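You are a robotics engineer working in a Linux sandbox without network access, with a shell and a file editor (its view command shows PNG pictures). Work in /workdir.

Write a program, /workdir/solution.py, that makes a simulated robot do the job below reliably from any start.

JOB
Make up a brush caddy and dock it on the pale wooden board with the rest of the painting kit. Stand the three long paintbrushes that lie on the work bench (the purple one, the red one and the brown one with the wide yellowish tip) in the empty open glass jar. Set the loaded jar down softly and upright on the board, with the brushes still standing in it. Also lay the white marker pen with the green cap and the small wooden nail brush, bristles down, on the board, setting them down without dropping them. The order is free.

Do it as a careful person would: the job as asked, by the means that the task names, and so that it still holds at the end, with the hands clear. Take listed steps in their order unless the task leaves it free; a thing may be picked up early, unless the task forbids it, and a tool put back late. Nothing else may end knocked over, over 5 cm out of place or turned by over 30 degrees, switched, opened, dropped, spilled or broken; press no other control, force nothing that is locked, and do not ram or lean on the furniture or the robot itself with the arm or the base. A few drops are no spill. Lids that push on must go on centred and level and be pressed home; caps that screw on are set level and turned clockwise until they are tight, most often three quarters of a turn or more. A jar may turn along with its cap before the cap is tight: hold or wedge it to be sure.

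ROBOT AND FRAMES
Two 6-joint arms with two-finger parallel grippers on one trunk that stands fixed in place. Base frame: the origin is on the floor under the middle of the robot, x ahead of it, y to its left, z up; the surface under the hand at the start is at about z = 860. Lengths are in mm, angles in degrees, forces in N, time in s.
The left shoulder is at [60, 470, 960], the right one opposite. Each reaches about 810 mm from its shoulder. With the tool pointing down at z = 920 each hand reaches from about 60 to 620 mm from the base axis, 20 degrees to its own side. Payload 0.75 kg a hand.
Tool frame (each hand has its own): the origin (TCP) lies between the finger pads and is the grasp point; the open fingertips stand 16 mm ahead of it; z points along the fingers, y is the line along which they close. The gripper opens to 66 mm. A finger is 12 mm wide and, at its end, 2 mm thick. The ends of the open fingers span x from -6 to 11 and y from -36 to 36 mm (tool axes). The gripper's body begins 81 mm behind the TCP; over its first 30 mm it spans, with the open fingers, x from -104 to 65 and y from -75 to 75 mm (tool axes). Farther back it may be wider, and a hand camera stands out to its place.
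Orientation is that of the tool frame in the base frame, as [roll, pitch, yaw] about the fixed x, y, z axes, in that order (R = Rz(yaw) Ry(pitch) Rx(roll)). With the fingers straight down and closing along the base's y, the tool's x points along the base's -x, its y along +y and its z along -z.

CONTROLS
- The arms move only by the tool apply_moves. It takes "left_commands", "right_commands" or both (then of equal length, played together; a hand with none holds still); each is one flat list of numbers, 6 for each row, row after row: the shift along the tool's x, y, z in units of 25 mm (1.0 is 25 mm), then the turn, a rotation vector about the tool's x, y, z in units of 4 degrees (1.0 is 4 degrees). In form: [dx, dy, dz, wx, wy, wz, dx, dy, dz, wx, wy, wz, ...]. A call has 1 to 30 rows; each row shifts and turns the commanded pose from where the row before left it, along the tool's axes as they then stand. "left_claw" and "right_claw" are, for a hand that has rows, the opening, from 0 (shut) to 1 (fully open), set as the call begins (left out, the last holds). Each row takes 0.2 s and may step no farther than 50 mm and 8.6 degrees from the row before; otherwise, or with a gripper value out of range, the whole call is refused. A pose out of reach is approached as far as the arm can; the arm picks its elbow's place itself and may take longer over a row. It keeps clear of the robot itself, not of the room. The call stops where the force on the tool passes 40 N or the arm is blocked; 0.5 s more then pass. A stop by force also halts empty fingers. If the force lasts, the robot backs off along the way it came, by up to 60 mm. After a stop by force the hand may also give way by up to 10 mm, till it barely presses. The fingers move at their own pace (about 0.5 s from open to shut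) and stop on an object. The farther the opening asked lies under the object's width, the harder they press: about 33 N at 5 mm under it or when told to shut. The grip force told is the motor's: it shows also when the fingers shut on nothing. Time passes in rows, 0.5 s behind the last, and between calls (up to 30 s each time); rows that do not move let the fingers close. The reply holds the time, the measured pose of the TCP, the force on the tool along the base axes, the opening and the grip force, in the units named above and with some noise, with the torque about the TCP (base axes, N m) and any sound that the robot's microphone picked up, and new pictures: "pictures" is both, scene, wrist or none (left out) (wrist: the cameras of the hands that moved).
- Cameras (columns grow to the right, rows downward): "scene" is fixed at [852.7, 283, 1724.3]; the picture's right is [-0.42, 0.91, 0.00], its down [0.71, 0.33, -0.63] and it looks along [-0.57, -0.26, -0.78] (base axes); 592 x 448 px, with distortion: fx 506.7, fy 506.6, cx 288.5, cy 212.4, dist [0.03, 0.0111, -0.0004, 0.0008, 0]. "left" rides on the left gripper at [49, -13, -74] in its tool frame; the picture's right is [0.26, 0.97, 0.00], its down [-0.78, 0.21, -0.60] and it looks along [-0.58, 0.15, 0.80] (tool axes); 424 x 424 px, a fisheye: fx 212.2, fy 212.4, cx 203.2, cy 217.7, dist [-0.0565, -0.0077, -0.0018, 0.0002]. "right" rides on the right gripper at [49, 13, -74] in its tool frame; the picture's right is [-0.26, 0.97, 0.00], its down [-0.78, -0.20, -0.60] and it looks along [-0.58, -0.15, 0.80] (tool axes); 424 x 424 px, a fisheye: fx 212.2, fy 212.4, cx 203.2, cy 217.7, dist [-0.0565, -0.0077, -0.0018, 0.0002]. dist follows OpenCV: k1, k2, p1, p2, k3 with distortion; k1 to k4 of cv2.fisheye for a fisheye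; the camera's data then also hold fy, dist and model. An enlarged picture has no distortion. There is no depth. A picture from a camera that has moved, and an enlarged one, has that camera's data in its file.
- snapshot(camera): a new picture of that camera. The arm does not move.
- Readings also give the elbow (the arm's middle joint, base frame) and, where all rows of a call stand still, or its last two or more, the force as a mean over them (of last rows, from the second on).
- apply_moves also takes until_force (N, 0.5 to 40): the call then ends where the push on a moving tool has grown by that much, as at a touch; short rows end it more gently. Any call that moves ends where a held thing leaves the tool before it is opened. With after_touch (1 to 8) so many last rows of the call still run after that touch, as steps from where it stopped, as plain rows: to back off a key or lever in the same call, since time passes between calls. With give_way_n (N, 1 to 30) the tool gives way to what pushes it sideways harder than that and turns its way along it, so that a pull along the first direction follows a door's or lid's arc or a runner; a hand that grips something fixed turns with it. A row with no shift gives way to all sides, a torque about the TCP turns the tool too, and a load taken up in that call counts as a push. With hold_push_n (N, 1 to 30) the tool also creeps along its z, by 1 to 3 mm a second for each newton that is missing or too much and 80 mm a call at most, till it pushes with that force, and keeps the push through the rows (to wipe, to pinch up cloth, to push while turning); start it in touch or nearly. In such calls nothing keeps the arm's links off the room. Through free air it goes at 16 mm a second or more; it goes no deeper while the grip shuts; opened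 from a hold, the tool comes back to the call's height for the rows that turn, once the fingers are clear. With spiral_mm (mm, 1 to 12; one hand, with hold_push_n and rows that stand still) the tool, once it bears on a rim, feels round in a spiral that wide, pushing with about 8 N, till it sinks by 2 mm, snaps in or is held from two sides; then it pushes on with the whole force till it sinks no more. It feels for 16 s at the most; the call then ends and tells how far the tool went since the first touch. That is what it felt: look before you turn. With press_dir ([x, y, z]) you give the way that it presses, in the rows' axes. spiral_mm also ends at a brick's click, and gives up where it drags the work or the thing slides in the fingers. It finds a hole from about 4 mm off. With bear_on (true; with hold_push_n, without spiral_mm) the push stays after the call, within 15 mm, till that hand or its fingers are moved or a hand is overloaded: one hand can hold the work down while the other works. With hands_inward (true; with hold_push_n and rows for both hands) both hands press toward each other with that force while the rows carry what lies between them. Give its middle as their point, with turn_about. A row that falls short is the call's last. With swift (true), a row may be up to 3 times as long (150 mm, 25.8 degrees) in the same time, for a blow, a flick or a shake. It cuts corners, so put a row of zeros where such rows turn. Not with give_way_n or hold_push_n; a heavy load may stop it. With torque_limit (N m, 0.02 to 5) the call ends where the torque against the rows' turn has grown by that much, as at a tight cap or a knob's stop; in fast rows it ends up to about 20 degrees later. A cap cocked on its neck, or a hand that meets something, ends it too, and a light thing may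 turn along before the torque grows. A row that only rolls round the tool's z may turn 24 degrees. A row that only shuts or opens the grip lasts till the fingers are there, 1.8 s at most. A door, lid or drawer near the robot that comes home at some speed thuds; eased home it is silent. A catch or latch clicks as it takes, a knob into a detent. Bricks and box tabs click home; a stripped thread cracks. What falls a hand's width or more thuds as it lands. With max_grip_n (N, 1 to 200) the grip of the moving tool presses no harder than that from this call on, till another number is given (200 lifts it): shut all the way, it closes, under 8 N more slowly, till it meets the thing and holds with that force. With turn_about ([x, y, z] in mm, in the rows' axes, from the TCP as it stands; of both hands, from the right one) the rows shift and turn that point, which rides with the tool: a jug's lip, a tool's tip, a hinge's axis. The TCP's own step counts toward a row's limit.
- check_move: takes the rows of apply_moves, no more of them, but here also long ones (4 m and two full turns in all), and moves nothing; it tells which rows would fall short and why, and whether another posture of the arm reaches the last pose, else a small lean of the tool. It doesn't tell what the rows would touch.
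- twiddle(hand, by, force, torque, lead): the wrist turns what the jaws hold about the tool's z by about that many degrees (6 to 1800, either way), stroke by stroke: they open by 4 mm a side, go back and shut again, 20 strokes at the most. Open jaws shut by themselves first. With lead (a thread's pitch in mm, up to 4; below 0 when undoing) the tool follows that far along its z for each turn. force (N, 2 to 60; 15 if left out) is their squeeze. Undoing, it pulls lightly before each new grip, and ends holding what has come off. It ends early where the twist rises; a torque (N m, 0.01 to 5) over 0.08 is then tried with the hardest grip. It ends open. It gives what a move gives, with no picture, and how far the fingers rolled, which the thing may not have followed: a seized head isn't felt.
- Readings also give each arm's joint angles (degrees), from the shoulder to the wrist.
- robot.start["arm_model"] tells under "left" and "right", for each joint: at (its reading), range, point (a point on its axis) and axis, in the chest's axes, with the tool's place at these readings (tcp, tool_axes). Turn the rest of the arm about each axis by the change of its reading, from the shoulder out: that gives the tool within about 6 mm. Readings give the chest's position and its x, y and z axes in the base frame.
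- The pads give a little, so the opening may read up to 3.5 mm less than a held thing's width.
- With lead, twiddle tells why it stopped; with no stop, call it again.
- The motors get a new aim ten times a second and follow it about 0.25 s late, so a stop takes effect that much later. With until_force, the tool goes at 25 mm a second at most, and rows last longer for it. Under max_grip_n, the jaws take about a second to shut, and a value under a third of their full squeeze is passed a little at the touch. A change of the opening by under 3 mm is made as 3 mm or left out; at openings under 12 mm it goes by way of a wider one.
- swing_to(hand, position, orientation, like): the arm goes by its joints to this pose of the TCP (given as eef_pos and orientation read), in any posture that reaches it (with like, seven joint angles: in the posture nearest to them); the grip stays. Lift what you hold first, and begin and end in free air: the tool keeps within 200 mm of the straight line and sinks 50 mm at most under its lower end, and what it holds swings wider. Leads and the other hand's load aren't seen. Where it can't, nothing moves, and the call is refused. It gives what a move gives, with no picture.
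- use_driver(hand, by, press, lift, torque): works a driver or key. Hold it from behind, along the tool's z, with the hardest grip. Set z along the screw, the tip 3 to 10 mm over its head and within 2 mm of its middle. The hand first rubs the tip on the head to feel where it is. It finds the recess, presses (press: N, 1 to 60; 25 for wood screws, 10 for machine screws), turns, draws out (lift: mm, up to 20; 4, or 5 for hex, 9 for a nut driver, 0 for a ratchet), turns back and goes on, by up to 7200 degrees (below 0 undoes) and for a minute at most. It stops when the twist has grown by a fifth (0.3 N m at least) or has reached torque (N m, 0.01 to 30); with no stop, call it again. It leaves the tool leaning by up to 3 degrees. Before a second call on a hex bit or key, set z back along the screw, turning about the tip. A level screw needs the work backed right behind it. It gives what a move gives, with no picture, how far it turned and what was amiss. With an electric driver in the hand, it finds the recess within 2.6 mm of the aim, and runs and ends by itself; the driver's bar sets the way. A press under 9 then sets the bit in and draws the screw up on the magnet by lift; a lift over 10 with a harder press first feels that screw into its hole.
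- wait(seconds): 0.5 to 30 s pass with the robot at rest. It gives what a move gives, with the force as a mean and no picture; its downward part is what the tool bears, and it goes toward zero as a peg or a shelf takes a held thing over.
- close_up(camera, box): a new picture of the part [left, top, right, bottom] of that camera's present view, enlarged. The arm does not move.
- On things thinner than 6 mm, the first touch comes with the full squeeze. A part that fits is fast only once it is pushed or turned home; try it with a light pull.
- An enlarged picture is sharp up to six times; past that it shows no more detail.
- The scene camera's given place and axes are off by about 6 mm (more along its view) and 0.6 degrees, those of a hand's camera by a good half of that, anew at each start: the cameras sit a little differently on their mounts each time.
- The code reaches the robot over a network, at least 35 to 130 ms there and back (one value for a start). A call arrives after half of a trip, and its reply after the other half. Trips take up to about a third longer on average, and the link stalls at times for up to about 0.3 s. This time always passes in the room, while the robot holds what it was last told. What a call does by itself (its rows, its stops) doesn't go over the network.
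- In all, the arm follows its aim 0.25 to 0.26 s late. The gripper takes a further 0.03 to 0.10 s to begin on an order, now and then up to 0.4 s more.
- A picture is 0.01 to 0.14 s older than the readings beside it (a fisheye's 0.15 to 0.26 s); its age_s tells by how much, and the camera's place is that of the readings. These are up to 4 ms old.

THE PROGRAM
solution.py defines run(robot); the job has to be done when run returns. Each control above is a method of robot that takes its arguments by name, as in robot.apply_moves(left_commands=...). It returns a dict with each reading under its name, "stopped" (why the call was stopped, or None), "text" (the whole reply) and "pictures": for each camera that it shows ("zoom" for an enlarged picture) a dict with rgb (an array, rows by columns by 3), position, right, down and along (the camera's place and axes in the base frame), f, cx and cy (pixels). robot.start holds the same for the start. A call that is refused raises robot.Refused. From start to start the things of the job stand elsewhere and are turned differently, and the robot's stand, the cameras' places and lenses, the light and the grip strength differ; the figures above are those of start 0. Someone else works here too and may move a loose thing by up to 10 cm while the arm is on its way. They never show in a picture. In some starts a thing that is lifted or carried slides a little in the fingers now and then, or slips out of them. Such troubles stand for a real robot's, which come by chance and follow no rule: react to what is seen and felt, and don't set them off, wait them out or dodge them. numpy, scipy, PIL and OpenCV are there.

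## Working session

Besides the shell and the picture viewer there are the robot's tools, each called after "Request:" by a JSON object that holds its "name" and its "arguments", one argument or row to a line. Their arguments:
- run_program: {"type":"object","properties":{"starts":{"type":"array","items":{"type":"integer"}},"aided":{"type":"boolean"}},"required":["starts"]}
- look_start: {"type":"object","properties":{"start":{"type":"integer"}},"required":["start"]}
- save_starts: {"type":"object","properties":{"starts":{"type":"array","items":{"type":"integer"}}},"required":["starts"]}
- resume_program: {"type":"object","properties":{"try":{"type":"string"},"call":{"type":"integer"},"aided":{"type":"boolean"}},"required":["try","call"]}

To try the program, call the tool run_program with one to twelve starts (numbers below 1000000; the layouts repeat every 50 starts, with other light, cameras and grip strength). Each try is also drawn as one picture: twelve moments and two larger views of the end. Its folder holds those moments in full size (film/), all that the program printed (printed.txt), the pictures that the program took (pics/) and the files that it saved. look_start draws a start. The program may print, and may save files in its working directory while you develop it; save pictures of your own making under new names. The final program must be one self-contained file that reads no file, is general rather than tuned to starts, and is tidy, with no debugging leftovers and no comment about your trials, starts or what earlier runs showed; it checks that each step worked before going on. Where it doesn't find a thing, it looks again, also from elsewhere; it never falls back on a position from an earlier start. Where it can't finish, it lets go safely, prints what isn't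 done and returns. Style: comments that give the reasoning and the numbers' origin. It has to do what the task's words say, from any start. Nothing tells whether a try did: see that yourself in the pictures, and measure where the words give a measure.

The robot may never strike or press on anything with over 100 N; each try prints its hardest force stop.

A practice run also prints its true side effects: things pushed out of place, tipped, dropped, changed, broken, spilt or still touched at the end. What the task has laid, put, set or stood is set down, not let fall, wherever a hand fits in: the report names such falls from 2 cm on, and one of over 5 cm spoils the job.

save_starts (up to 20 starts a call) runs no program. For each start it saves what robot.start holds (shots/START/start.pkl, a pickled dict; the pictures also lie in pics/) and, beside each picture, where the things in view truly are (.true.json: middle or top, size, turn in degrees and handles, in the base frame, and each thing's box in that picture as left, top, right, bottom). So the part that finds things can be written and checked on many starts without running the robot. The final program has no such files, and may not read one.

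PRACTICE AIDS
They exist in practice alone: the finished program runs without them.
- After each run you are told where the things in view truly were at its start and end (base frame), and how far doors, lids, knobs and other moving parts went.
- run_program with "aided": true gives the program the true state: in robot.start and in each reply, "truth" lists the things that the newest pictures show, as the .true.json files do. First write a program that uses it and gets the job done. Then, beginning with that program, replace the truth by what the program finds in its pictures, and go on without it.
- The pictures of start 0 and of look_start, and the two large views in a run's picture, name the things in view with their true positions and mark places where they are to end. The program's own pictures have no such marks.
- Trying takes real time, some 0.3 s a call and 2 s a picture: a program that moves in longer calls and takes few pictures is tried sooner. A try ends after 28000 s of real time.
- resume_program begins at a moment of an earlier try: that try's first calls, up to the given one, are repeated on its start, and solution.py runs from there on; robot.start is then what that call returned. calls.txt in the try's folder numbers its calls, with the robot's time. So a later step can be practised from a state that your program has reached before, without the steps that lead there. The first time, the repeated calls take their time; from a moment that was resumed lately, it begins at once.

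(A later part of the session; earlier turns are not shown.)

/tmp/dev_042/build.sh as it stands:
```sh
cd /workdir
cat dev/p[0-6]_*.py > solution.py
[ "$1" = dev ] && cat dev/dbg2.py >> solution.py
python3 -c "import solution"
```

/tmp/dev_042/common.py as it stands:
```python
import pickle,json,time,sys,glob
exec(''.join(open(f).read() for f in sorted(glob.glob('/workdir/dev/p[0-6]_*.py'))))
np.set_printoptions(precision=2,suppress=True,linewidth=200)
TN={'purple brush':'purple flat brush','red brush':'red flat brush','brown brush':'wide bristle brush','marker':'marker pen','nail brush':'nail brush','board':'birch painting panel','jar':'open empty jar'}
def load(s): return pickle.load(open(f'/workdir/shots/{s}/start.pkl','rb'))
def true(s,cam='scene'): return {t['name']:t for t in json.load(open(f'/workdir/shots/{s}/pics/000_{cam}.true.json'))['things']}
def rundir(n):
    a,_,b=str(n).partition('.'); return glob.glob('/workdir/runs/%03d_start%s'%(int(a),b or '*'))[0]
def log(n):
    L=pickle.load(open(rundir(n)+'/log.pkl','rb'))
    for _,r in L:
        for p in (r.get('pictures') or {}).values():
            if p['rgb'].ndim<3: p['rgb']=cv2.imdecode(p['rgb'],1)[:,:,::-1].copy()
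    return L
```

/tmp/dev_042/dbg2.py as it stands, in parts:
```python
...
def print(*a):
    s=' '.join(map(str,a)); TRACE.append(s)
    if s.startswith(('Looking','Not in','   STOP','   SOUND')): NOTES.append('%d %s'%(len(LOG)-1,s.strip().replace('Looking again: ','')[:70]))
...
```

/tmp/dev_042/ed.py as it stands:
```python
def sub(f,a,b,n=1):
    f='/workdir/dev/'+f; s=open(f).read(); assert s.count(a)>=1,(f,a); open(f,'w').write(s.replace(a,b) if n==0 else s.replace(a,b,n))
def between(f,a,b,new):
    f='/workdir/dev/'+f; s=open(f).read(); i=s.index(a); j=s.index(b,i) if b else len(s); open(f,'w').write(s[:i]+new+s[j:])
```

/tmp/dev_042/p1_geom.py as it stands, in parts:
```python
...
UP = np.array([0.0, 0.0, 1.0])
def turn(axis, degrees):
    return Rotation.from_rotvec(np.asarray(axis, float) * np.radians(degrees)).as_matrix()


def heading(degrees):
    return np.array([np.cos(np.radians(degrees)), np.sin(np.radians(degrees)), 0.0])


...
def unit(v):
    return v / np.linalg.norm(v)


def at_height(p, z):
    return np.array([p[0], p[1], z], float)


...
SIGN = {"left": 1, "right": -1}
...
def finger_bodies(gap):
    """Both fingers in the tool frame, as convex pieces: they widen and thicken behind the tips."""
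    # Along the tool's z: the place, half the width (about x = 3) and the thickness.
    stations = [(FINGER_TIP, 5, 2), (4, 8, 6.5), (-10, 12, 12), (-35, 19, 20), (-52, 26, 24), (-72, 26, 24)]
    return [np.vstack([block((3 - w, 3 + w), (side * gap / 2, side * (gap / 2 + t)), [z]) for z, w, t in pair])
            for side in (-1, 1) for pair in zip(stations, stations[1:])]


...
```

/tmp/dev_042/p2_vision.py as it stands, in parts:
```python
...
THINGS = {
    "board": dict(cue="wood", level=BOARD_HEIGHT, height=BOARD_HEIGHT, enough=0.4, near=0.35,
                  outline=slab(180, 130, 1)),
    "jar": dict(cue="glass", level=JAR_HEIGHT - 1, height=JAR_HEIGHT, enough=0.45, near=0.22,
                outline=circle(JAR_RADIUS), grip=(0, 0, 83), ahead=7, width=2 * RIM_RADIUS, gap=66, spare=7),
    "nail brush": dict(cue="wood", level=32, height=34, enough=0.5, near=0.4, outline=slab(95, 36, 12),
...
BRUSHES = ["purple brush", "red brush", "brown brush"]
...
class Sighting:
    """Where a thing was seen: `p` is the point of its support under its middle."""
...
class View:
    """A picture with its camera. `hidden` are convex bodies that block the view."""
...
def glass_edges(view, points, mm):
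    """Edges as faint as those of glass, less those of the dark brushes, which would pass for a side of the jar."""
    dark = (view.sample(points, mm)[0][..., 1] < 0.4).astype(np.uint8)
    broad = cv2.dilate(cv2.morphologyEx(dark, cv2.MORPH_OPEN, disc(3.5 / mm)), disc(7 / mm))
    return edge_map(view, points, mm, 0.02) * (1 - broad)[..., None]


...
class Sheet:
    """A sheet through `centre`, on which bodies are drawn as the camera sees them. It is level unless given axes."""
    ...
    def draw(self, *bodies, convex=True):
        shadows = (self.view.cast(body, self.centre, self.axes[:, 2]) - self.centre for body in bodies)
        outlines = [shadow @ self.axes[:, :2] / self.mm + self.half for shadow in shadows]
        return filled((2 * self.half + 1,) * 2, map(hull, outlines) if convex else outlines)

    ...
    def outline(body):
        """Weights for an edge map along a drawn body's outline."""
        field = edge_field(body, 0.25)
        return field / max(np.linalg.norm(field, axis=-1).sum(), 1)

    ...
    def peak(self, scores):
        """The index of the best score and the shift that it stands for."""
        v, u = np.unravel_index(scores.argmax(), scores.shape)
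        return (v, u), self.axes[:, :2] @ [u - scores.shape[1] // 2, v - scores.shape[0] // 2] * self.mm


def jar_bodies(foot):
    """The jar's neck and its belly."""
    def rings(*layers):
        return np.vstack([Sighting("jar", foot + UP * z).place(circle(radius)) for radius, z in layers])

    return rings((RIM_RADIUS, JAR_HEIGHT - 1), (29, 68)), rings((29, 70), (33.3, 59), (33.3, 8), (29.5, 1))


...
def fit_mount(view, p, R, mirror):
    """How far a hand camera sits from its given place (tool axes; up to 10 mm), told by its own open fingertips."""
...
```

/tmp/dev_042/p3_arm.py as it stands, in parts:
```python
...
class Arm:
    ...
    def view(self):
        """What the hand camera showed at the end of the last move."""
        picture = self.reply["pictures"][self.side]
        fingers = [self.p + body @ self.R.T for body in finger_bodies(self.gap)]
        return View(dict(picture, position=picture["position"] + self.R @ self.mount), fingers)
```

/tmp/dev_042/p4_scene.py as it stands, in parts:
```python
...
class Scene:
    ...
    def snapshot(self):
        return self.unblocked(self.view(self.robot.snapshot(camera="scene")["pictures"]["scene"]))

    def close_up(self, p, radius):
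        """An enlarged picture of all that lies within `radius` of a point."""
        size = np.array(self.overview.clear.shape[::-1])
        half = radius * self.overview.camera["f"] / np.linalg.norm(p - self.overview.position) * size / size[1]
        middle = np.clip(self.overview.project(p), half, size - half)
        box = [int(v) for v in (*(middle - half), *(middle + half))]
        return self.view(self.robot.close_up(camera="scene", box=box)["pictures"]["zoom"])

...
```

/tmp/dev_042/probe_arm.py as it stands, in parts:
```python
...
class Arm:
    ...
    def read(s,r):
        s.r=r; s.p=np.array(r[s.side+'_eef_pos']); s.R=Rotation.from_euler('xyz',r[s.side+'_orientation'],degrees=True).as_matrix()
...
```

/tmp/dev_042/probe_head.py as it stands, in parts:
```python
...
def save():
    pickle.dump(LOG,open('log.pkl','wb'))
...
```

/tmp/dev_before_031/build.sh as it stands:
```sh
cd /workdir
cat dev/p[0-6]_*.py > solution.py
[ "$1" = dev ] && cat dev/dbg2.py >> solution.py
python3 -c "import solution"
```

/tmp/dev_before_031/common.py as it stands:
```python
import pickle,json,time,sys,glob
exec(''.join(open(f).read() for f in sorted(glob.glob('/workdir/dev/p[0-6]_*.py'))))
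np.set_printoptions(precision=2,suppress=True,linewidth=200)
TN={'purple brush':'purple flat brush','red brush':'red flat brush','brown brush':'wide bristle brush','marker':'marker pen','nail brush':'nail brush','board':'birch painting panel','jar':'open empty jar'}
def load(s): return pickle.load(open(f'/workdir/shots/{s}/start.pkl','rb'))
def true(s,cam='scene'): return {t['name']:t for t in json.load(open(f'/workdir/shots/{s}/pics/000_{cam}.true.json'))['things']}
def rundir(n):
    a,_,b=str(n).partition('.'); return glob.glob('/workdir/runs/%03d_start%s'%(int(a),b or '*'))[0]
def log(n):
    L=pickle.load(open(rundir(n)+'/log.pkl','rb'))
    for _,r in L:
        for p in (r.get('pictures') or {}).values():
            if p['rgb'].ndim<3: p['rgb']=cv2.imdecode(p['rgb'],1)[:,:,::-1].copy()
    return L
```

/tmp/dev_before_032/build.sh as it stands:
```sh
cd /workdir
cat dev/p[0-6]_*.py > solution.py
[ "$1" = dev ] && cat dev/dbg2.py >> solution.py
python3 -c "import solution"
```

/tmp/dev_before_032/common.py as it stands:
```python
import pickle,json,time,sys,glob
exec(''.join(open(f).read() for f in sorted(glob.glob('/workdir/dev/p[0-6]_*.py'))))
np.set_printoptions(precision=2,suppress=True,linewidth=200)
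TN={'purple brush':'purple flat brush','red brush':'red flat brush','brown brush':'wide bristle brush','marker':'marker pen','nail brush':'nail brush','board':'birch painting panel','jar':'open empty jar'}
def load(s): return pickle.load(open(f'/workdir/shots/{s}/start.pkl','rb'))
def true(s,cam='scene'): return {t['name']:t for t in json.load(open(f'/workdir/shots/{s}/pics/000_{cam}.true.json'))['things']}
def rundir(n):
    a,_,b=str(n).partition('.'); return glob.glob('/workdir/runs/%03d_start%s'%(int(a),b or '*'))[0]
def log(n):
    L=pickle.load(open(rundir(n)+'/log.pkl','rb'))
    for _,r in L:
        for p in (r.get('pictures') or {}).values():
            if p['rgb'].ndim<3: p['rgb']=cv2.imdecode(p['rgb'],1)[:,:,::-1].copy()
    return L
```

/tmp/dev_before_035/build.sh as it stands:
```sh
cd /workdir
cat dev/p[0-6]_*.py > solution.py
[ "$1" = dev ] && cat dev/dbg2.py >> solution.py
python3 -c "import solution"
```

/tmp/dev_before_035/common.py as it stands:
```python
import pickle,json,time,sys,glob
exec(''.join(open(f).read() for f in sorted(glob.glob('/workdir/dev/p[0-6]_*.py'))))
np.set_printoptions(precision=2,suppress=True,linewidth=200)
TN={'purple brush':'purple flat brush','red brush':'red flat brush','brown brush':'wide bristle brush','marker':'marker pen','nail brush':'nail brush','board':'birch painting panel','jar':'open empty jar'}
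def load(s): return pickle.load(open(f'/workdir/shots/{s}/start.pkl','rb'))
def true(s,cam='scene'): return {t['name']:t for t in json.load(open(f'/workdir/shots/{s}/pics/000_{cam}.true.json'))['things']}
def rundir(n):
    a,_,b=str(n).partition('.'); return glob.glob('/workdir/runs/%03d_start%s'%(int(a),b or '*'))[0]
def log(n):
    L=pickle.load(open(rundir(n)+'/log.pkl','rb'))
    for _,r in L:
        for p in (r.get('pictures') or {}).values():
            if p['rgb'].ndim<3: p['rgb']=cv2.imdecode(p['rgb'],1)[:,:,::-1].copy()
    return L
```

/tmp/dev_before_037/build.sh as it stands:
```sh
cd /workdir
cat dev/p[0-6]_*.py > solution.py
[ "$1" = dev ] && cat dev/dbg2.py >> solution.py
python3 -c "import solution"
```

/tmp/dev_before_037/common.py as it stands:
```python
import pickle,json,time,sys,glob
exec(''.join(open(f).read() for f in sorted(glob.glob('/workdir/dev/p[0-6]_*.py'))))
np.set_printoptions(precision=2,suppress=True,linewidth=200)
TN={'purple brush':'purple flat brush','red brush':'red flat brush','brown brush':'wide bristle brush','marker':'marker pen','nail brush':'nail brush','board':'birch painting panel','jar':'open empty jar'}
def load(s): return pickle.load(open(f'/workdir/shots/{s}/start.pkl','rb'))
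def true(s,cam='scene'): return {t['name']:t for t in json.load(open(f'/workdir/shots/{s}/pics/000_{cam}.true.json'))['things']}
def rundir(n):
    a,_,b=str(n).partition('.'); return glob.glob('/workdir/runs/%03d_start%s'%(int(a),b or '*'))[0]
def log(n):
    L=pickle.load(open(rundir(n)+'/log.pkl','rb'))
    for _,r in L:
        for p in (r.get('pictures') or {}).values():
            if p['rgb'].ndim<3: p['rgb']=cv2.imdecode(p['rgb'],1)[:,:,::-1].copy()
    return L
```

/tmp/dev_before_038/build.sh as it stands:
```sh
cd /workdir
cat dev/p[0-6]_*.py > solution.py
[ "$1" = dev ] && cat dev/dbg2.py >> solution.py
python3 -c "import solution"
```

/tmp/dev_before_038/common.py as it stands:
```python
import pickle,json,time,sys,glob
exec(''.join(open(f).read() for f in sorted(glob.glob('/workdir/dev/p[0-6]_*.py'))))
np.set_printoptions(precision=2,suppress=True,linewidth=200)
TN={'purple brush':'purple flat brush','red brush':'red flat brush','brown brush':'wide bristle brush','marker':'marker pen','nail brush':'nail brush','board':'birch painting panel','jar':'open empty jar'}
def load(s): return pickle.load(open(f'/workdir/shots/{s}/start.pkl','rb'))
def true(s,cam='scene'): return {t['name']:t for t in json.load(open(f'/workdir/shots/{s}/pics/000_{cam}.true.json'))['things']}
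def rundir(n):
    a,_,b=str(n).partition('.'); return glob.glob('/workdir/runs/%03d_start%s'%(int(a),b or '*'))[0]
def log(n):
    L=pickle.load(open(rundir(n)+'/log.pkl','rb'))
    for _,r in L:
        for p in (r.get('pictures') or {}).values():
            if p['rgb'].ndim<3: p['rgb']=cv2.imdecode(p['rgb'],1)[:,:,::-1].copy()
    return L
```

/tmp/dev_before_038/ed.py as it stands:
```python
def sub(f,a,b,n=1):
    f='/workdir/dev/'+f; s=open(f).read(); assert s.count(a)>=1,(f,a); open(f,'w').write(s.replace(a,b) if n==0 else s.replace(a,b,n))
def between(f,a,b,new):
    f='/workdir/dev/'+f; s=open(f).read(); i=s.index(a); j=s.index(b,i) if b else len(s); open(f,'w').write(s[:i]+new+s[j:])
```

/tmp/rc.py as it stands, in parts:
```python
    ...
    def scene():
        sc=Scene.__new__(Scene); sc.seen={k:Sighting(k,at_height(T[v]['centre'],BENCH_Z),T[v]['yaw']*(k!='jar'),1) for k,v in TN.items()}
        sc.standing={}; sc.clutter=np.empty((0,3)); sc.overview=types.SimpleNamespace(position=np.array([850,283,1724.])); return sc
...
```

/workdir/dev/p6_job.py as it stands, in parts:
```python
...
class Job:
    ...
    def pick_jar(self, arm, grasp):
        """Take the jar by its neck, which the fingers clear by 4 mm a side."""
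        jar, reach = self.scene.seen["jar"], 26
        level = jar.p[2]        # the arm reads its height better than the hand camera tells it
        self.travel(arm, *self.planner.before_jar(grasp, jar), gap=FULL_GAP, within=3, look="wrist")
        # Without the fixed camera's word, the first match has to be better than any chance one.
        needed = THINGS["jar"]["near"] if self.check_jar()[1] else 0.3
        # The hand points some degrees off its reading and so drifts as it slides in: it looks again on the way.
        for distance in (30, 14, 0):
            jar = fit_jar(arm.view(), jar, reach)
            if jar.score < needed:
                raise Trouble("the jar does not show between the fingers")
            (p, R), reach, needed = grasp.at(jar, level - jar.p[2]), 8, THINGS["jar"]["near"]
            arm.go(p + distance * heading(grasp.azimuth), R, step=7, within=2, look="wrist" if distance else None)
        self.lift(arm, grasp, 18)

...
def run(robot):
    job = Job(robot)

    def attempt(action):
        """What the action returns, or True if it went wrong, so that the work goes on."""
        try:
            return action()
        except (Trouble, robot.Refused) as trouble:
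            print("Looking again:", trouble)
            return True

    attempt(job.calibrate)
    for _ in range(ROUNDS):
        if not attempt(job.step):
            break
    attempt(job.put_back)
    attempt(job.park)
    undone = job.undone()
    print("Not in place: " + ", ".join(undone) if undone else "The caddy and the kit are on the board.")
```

Request:
{"name": "resume_program", "arguments": {
  "try": "053_start2039",
  "call": 203,
  "aided": true
}}

```text
start 2039: the program crashed; ended at 352 s after 1 calls; force stops 0; side effects: catch jar tipped; picture: runs/054_start2039/film.png
truly, at the start (base frame, mm): purple flat brush middle [453.0, 378.0, 865.0], turned -97.0 degrees; open empty jar middle [539.0, 127.0, 903.0], turned -40.0 degrees; red flat brush middle [354.0, 242.0, 865.0], turned -84.0 degrees; wide bristle brush middle [480.0, -256.0, 865.0], turned 88.0 degrees; birch painting panel middle [309.0, -10.0, 869.0], turned -180.0 degrees; marker pen middle [251.0, 201.0, 869.0], turned 95.0 degrees; nail brush middle [301.0, -199.0, 877.0], turned 179.0 degrees; red pigment jar middle [632.0, -83.0, 917.0], turned -90.0 degrees; red-stained jar lid middle [597.0, 12.0, 865.0], turned 90.0 degrees; pigment spoon middle [600.0, 275.0, 867.0], turned 5.0 degrees; lilac tissue middle [599.0, -203.0, 860.0], its own corners [[577.0, -126.0, 860.0], [526.0, -235.0, 860.0], [621.0, -279.0, 860.0], [672.0, -171.0, 860.0]], 100% lying open; navy jar lid middle [634.0, 131.0, 865.0], turned -90.0 degrees; pencil middle [621.0, -142.0, 863.0], turned 157.0 degrees; white tissue middle [597.0, -224.0, 861.0], its own corners [[568.0, -150.0, 861.0], [527.0, -262.0, 860.0], [625.0, -298.0, 860.0], [666.0, -186.0, 862.0]],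 100% lying open
truly, at the end (base frame, mm): purple flat brush middle [527.0, -12.0, 874.0], turned 10.0 degrees; open empty jar middle [442.0, -31.0, 899.0], turned -108.0 degrees; red flat brush middle [533.0, 0.0, 874.0], turned 13.0 degrees; wide bristle brush middle [532.0, -28.0, 871.0], turned 2.0 degrees; birch painting panel middle [309.0, -10.0, 869.0], turned -180.0 degrees; marker pen middle [312.0, 35.0, 887.0], turned 0.0 degrees; nail brush middle [271.0, -24.0, 895.0], turned 43.0 degrees; red-stained jar lid middle [597.0, 13.0, 865.0], turned 90.0 degrees; red pigment jar middle [632.0, -83.0, 917.0], turned -90.0 degrees; weighing dish middle [400.0, 590.0, 875.0], turned -90.0 degrees; pestle middle [357.0, 779.0, 954.0], turned -34.0 degrees; pencil middle [621.0, -142.0, 863.0], turned 157.0 degrees; lilac tissue middle [599.0, -203.0, 860.0], its own corners [[577.0, -126.0, 860.0], [526.0, -235.0, 860.0], [621.0, -279.0, 860.0], [672.0, -171.0, 860.0]], 100% lying open; mortar middle [386.0, 760.0, 905.0], turned -60.0 degrees; violet pigment jar middle [670.0, -8.0, 917.0], turned -90.0 degrees; white tissue middle [597.0, -224.0, 861.0], its own corners [[568.0, -150.0, 861.0], [527.0, -262.0, 860.0], [625.0, -298.0, 860.0], [666.0, -186.0, 862.0]], 100% lying open
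truly, parts that move: right hot plate heat dial turns from 210 (shut) to 0 (open) degrees: 210 at the start, 210 to 210 on the way, 210 at the end; left hot plate heat dial turns from 210 (shut) to 0 (open) degrees: 210 at the start, 210 to 210 on the way, 210 at the end
None [349.7, -52.9, 966.6] [-179.7, 45.2, -179.8] [-3.6, -8.3, 0.2] [70.5, 21.2, 0.0, 90.4, -49.6, 61.4, 92.5]
Traceback (most recent call last):
  File "solution.py", line 11, in run
    shot()
    ~~~~^^
  File "solution.py", line 10, in shot
    print([(t["centre"], t["tilt"]) for t in r["truth"] if "open empty" in t["name"]], r["right_finger_gap"])
                                                                                       ~^^^^^^^^^^^^^^^^^^^^
KeyError: 'right_finger_gap'
```

```bash
cd /workdir; sh dev/build.sh; cp runs/054_start2039/probe.png view/a.png
```

```text
cp: cannot stat 'runs/054_start2039/probe.png': No such file or directory
```

View /workdir/view/a.png

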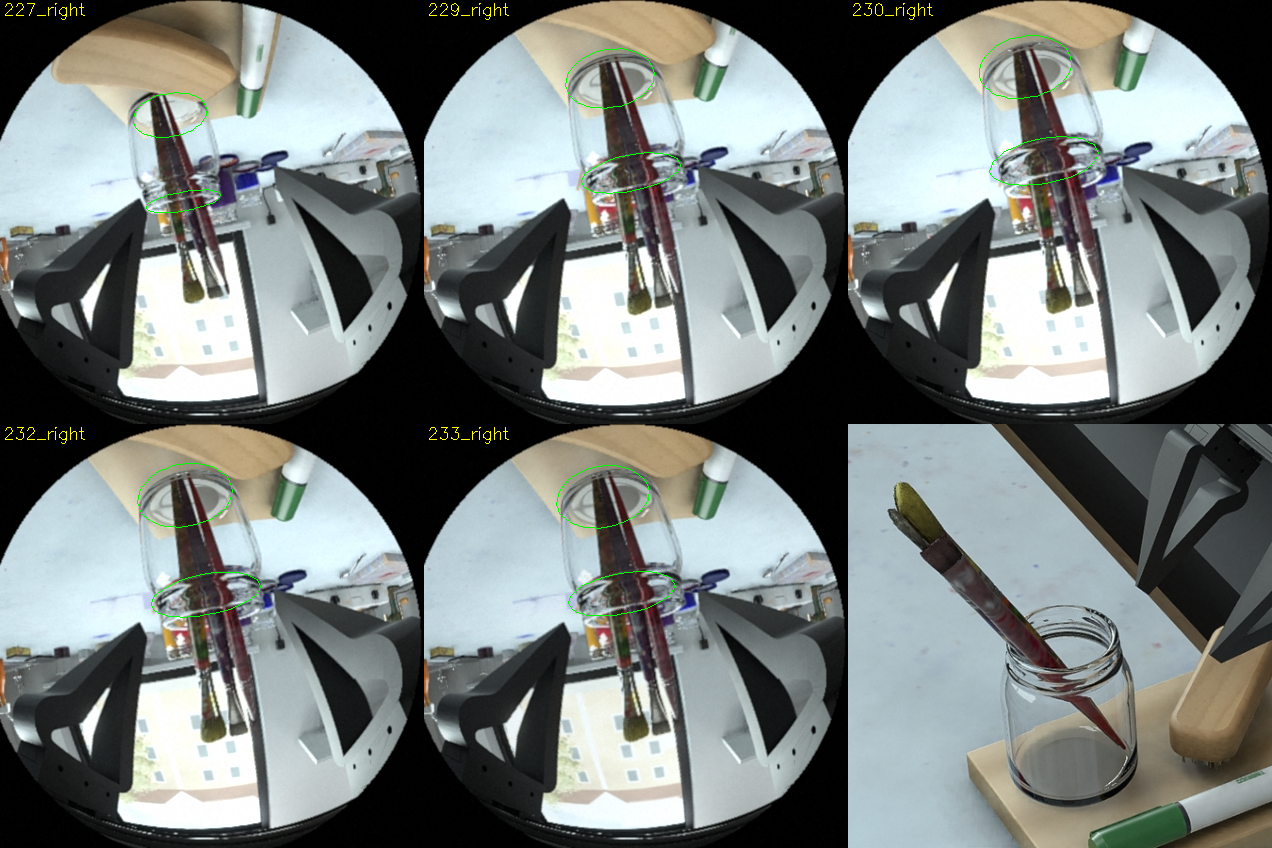

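```bash
cd /workdir; cat > solution.py <<'E'
from PIL import Image
import numpy as np, pickle
def run(robot):
    s = robot.start
    print(s["stopped"], s["right_eef_pos"], s["right_orientation"], s["right_force"], s["right_finger_gap"])
    ims = []; keep = []
    def shot():
        r = robot.close_up(camera="scene", box=[190, 120, 300, 230]); keep.append(r)
        ims.append(np.array(Image.fromarray(r["pictures"]["zoom"]["rgb"]).resize((448, 448))))
        print([(t["centre"], t["tilt"]) for t in r["truth"] if "open empty" in t["name"]])
    shot()
    r = robot.snapshot(camera="right"); keep.append(r)
    ims.append(np.array(Image.fromarray(r["pictures"]["right"]["rgb"]).resize((448, 448))))
    robot.apply_moves(right_commands=[0] * 12, right_claw=0.68)
    shot()
    Image.fromarray(np.hstack(ims)).save("probe.png"); pickle.dump(keep, open("keep.pkl", "wb"))
E
```

```text
(no output)
```

Request:
{"name": "resume_program", "arguments": {
  "try": "053_start2039",
  "call": 202,
  "aided": true
}}

```text
start 2039: the program ran to its end; ended at 352 s after 4 calls; force stops 0; side effects: catch jar tipped; picture: runs/055_start2039/film.png
truly, at the start (base frame, mm): purple flat brush middle [453.0, 378.0, 865.0], turned -97.0 degrees; open empty jar middle [539.0, 127.0, 903.0], turned -40.0 degrees; red flat brush middle [354.0, 242.0, 865.0], turned -84.0 degrees; wide bristle brush middle [480.0, -256.0, 865.0], turned 88.0 degrees; birch painting panel middle [309.0, -10.0, 869.0], turned -180.0 degrees; marker pen middle [251.0, 201.0, 869.0], turned 95.0 degrees; nail brush middle [301.0, -199.0, 877.0], turned 179.0 degrees; red pigment jar middle [632.0, -83.0, 917.0], turned -90.0 degrees; red-stained jar lid middle [597.0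, 12.0, 865.0], turned 90.0 degrees; pigment spoon middle [600.0, 275.0, 867.0], turned 5.0 degrees; lilac tissue middle [599.0, -203.0, 860.0], its own corners [[577.0, -126.0, 860.0], [526.0, -235.0, 860.0], [621.0, -279.0, 860.0], [672.0, -171.0, 860.0]], 100% lying open; navy jar lid middle [634.0, 131.0, 865.0], turned -90.0 degrees; pencil middle [621.0, -142.0, 863.0], turned 157.0 degrees; white tissue middle [597.0, -224.0, 861.0], its own corners [[568.0, -150.0, 861.0], [527.0, -262.0, 860.0], [625.0, -298.0, 860.0], [666.0, -186.0, 862.0]], 100% lying open
truly, at the end (base frame, mm): purple flat brush middle [550.0, -9.0, 875.0], turned 30.0 degrees; open empty jar middle [445.0, -61.0, 893.0], turned 95.0 degrees; red flat brush middle [567.0, 13.0, 876.0], turned 33.0 degrees; wide bristle brush middle [535.0, -30.0, 874.0], turned 28.0 degrees; birch painting panel middle [309.0, -10.0, 869.0], turned -180.0 degrees; marker pen middle [312.0, 35.0, 887.0], turned 0.0 degrees; nail brush middle [271.0, -24.0, 895.0], turned 43.0 degrees; red-stained jar lid middle [597.0, 13.0, 865.0], turned 91.0 degrees; red pigment jar middle [632.0, -83.0, 917.0], turned -90.0 degrees; weighing dish middle [400.0, 590.0, 875.0], turned -90.0 degrees; pestle middle [357.0, 779.0, 954.0], turned -34.0 degrees; pencil middle [621.0, -142.0, 863.0], turned 157.0 degrees; lilac tissue middle [599.0, -203.0, 860.0], its own corners [[577.0, -126.0, 860.0], [526.0, -235.0, 860.0], [621.0, -279.0, 860.0], [672.0, -171.0, 860.0]], 100% lying open; mortar middle [386.0, 760.0, 905.0], turned -60.0 degrees; violet pigment jar middle [670.0, -8.0, 917.0], turned -90.0 degrees; white tissue middle [597.0, -224.0, 861.0], its own corners [[568.0, -150.0, 861.0], [527.0, -262.0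, 860.0], [625.0, -298.0, 860.0], [666.0, -186.0, 862.0]], 100% lying open
truly, parts that move: right hot plate heat dial turns from 210 (shut) to 0 (open) degrees: 210 at the start, 210 to 210 on the way, 210 at the end; left hot plate heat dial turns from 210 (shut) to 0 (open) degrees: 210 at the start, 210 to 210 on the way, 210 at the end
None [348.8, -53.9, 966.4] [-179.7, 45.1, 180.0] [-5.3, -13.4, -0.9] 66.0
[([356.0, -34.0, 921.0], 0)]
[([445.0, -60.0, 893.0], 90)]
```

```bash
cd /workdir; sh dev/build.sh; cp runs/055_start2039/probe.png view/b.png
```

```text
(no output)
```

View /workdir/view/b.png

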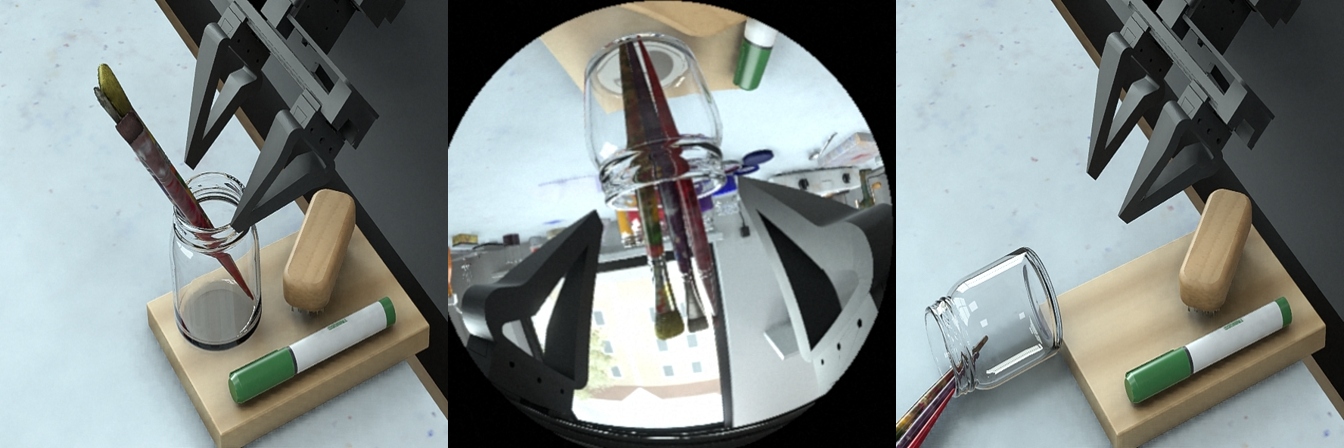

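```bash
cd /workdir; cat > /tmp/jz.py <<'E'
exec(open('/workdir/dev/common.py').read())
import re
out=[]
for f in sorted(glob.glob('/workdir/runs/0*/trace.txt')):
    if int(f.split('/')[3][:3])<24: continue
    lines=open(f).read().split('\n'); L=None; cur=None
    for l in lines:
        m=re.match(r'(\d+) pick_jar\s+<(\w+) jar az(-?\d+) t(-?\d+)',l)
        if m: cur=dict(run=f.split('/')[3],side=m[2],az=int(m[3]),tilt=int(m[4]),looks=[]); out.append(cur)
        m=re.match(r'\s+(\d+) fit_jar -> <jar \[(.*?)\] y0 s([\d.]+)',l)
        if m and cur:
            if L is None: L=pickle.load(open(f[:-9]+'log.pkl','rb'))
            k=int(m[1]); side=cur['side']
            while not (L[k][1].get('pictures') or {}).get(side): k-=1
            r=L[k][1]; tr=[t for _,x in L[:k+1] for t in x.get('truth') or [] if t['name']=='open empty jar']
            cur['start']={kk:L[0][1][kk] for kk in(side+'_eef_pos',side+'_orientation')}|{'pic':L[0][1]['pictures'][side]}
            cur['looks'].append(dict(pic=r['pictures'][side],p=r[side+'_eef_pos'],e=r[side+'_orientation'],fit=np.array(m[2].split(),float),s=float(m[3]),true=tr[-1]['centre'] if tr else None))
        m=re.match(r'\s+\d+ grip -> ([\d.]+)',l)
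        if m and cur and len(cur['looks'])==3: cur.setdefault('grips',[]).append(float(m[1]))
        if re.match(r'\d+ (bring_to|survey)',l): cur=None
out=[c for c in out if len(c['looks'])==3 and c['looks'][0]['true']]
pickle.dump(out,open('/tmp/jars.pkl','wb'))
Z=np.array([[k['fit'][2]-(c['looks'][0]['true'][2]-43) for k in c['looks']] for c in out]); print(len(Z))
for z in Z.T: print(np.percentile(z,[0,2,10,25,50,75,90,98,100]))
for c,z in zip(out,Z):
    if abs(z[2]-np.median(Z[:,2]))>9 or len(c.get('grips',[]))!=1: print(c['run'],c['side'],c['az'],c['tilt'],z,c.get('grips'))
E
python /tmp/jz.py
```

```text
171
[-25.6  -25.6  -19.2  -13.6  -10.4   -2.8    2.4    6.88  12.  ]
[-28.8  -25.28 -18.4  -12.8   -6.4   -2.4    0.8    6.56   8.8 ]
[-35.2  -27.04 -17.6  -13.6   -7.2   -3.2    1.6    5.28   8.  ]
031_start155 right 170 -45 [ -7.2 -13.6 -20. ] [54.0]
031_start181 right 180 -45 [-10.4 -16.  -16.8] [54.9]
031_start63 right 180 -45 [ 5.6 -0.8 -5.6] [58.2, 53.0]
032_start107 left 160 -45 [-25.6 -24.  -28. ] [52.6]
032_start289 left 170 -45 [-19.2 -24.8 -28. ] [51.6]
032_start63 left 170 -45 [ -8.8 -14.4 -16.8] [53.4]
032_start86 left 190 -45 [-15.2 -18.4 -19.2] [54.6]
033_start323 right 180 -45 [12.   8.   7.2] [62.9, 54.1]
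033_start377 left 180 -45 [-2.4  5.6  5.6] [54.4]
033_start377 right 170 -45 [ 7.2  0.  -4. ] [59.6, 54.4]
033_start63 right 180 -45 [11.2  8.8  8. ] [60.0, 54.4]
034_start107 left 160 -45 [-20.  -25.6 -22.4] [53.8]
034_start377 left 190 -55 [-2.4  3.2  3.2] [54.4]
034_start405 right 170 -45 [-10.4 -11.2 -16.8] [54.5]
034_start86 left 190 -45 [-20.8 -24.8 -16.8] [54.8]
035_start502 left 170 -45 [-25.6 -18.4 -17.6] [54.6]
035_start505 right 170 -45 [-24.  -28.8 -35.2] [51.3]
035_start517 left 190 -45 [4. 4. 4.] [55.0]
035_start526 left 180 -45 [-20.8 -28.  -20.8] [54.0]
035_start539 left 170 -45 [-18.4 -11.2 -16.8] [54.0]
036_start520 right 170 -55 [-12.8 -16.8 -20. ] [54.0]
036_start589 right 180 -45 [-25.6 -24.8 -23.2] [52.6]
036_start589 left 180 -45 [-18.4 -21.6 -25.6] [53.4]
037_start567 left 190 -45 [4.8 4.8 4. ] [54.6]
037_start614 left 180 -45 [8.  7.2 1.6] [63.2, 54.0]
037_start625 left 180 -45 [-1.6  1.6  2.4] [54.0]
037_start625 right 170 -45 [2.4 3.2 2.4] [52.7]
038_start567 left 190 -45 [2.4 4.8 4.8] [54.9]
038_start702 left 170 -45 [-25.6 -18.4 -17.6] [54.8]
038_start713 right 180 -45 [-4.8  0.8  5.6] [58.6, 54.5]
038_start756 left 190 -45 [ 2.4 -1.6  4. ] [62.9, 54.0]
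038_start789 left 180 -45 [-18.4 -17.6 -18.4] [55.6]
039_start567 left 190 -45 [3.2 4.8 4.8] [54.6]
039_start855 right 170 -45 [-10.4 -11.2 -16.8] [54.3]
040_start910 right 170 -55 [-16.  -18.4 -19.2] [53.8]
040_start911 left 170 -55 [-20.8 -16.  -20.8] [54.2]
040_start914 left 180 -45 [2.4 0.8 4. ] [60.1, 54.9]
040_start914 left 180 -45 [5.6 8.  1.6] [63.0, 54.3]
040_start919 right 170 -45 [ -5.6  -4.  -12. ] [59.0, 54.1]
041_start920 right 170 -55 [-10.4 -14.4 -16.8] [54.0]
041_start921 right 180 -45 [-11.2 -18.4 -17.6] [54.4]
041_start922 left 170 -45 [ 0.  -3.2  4. ] [55.2]
041_start926 left 180 -45 [-18.4 -20.8 -16.8] [52.7]
041_start936 left 190 -45 [-24.8 -24.8 -17.6] [54.6]
041_start938 right 180 -45 [-19.2 -27.2 -29.6] [50.2]
043_start48 left 190 -45 [-10.4 -12.  -16.8] [55.1]
052_start1006 left 190 -45 [-4.8  0.  -4.8] [59.5, 54.1]
052_start1019 right 170 -45 [ -6.4  -3.2 -11.2] [59.1, 54.1]
052_start1027 left 190 -55 [ 4.  -4.   3.2] [55.3]
052_start1036 left 180 -45 [-12.8 -10.4 -18.4] [55.6]
052_start1036 left 190 -45 [-16.8 -10.4 -18.4] [54.9]
```

```bash
cd /workdir; cat > /tmp/jz2.py <<'E'
exec(open('/workdir/dev/common.py').read())
from multiprocessing import Pool
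cv2.setNumThreads(1)
out=pickle.load(open('/tmp/jars.pkl','rb'))
def dec(p): return dict(p,rgb=cv2.imdecode(p['rgb'],1)[:,:,::-1].copy())
def Rof(e): return Rotation.from_euler('xyz',e,degrees=True).as_matrix()
def fit2(view,jar,reach,pitches):
    ahead = unit(at_height(jar.p - view.position, 0)); side=np.cross(UP, ahead)
    sheet = Sheet(view, jar.p + UP * 40, 120, 0.8, np.column_stack([side, UP, ahead]))
    neck = jar.p + UP * 80
    stencils, poses = [], list(product(range(-reach, reach + 1, 2), (-5, -2.5, 0, 2.5, 5), pitches))
    for depth, roll, pitch in poses:
        bodies = (neck + ahead * depth + (body - neck) @ (turn(ahead, roll)@turn(side,pitch)).T for body in jar_bodies(jar.p))
        stencils.append(sheet.outline(sheet.draw(*bodies)))
    scores, which = sheet.scores(stencils, reach, lambda points: glass_edges(view, points, sheet.mm))
    at, shift = sheet.peak(scores)
    return Sighting("jar", jar.p + ahead * poses[which[at]][0] + shift, 0, scores[at]),poses[which[at]]
def views(c):
    s=c['side']; st=c['start']; mount=fit_mount(View(dec(st['pic'])),np.array(st[s+'_eef_pos']),Rof(st[s+'_orientation']),SIGN[s])
    for k in c['looks']:
        p,R=np.array(k['p']),Rof(k['e']); pic=dec(k['pic'])
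        yield View(dict(pic,position=pic['position']+R@mount),[p+b@R.T for b in finger_bodies(66)]),k,p,R
def work(c):
    res=[]
    for v,k,p,R in list(views(c))[1:]:
        f,pose=fit2(v,Sighting('jar',k['fit']),8,(-9,-6,-3,0,3,6,9)); h=-heading(c['az'])
        res.append([f.p[2]-(c['looks'][0]['true'][2]-43),k['fit'][2]-(c['looks'][0]['true'][2]-43),(f.p-k['fit'])@h,f.score,k['s'],pose[2]])
    return res
if __name__=='__main__':
    with Pool(2) as P: A=np.array(P.map(work,out))
    np.save('/tmp/jz2.npy',A); g=np.array([c.get('grips',[np.nan])[0] for c in out])
    print('new z',A[:,:,0].mean(0),A[:,:,0].std(0),'diff',np.std(A[:,0,0]-A[:,1,0]),'| old',A[:,:,1].mean(0),A[:,:,1].std(0),np.std(A[:,0,1]-A[:,1,1]))
    print('depth shift',A[:,:,2].mean(0),A[:,:,2].std(0),'scores',A[:,:,3].mean(0),A[:,:,4].mean(0),'pitch',A[:,:,5].mean(0),A[:,:,5].std(0),np.corrcoef(A[:,0,5],A[:,1,5])[0,1])
    for n,z in(('new',A[:,:,0].mean(1)),('old',A[:,:,1].mean(1))):
        print(n,'shoulder',np.sort(z[g>57.5]).round()); print(n,'narrow',np.sort(z[g<53]).round()); print(n,'rest',np.percentile(z[(g>=53)&(g<=57.5)],[0,5,25,50,75,95,100]))
E
time python /tmp/jz2.py
```

```text
new z [-7.65 -7.87] [7.14 7.74] diff 5.530422187949477 | old [-7.69 -8.15] [7.84 7.88] 4.555149408735684
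depth shift [1.98 1.94] [4.09 4.11] scores [0.46 0.48] [0.44 0.45] pitch [2.79 2.61] [4.63 4.31] 0.009114194439258209
new shoulder [-10.  -9.  -2.  -2.  -2.  -0.  -0.   1.   4.   6.   7.   7.]
new narrow [-29. -28. -22. -20. -19. -18.   0.   3.]
new rest [-23.2 -18.6 -12.4  -7.2  -3.6   1.4   5.6]
old shoulder [-8. -7. -3. -2. -2.  1.  2.  3.  4.  5.  8.  8.]
old narrow [-32. -28. -26. -26. -24. -19.   3.   3.]
old rest [-24.4 -18.4 -13.   -7.6  -2.8   1.4   5.6]
real	8m39.859s
user	16m20.189s
sys	0m19.549s
```

```bash
cd /workdir; python - <<'E'
exec(open('dev/ed.py').read())
sub('p6_job.py','''        level = jar.p[2]        # the arm reads its height better than the hand camera tells it
''','''        level, heights = jar.p[2], []
''')
sub('p6_job.py','''            (p, R), reach, needed = grasp.at(jar, level - jar.p[2]), 8, THINGS["jar"]["near"]
''','''            # The neck is only 15 mm high. With the fingers at its middle, the fit puts the jar 8 mm under its
            # level; of the rest, 0.7 is the arm's error. The fingers are lowered more readily than raised:
            # on the shoulder they only have to grip again, but at the rim they would flick the jar away.
            heights.append(jar.p[2] - level + 8)
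            jar_level = level + np.clip(0.7 * np.mean(heights), -12, 4)
            (p, R), reach, needed = grasp.at(jar, jar_level - jar.p[2]), 8, THINGS["jar"]["near"]
''')
sub('p6_job.py','''    undone = job.undone()
    print(''','''    # Without the jar in sight, nothing tells that the brushes still stand in it.
    undone = dict.fromkeys(job.undone() + BRUSHES * ("jar" not in job.scene.seen))
    print(''')
E
sh dev/build.sh; awk 'length>120{print FILENAME": "FNR": "length}' solution.py; cp solution.py /tmp/solution_056.py; sh dev/build.sh dev
```

```text
(no output)
```

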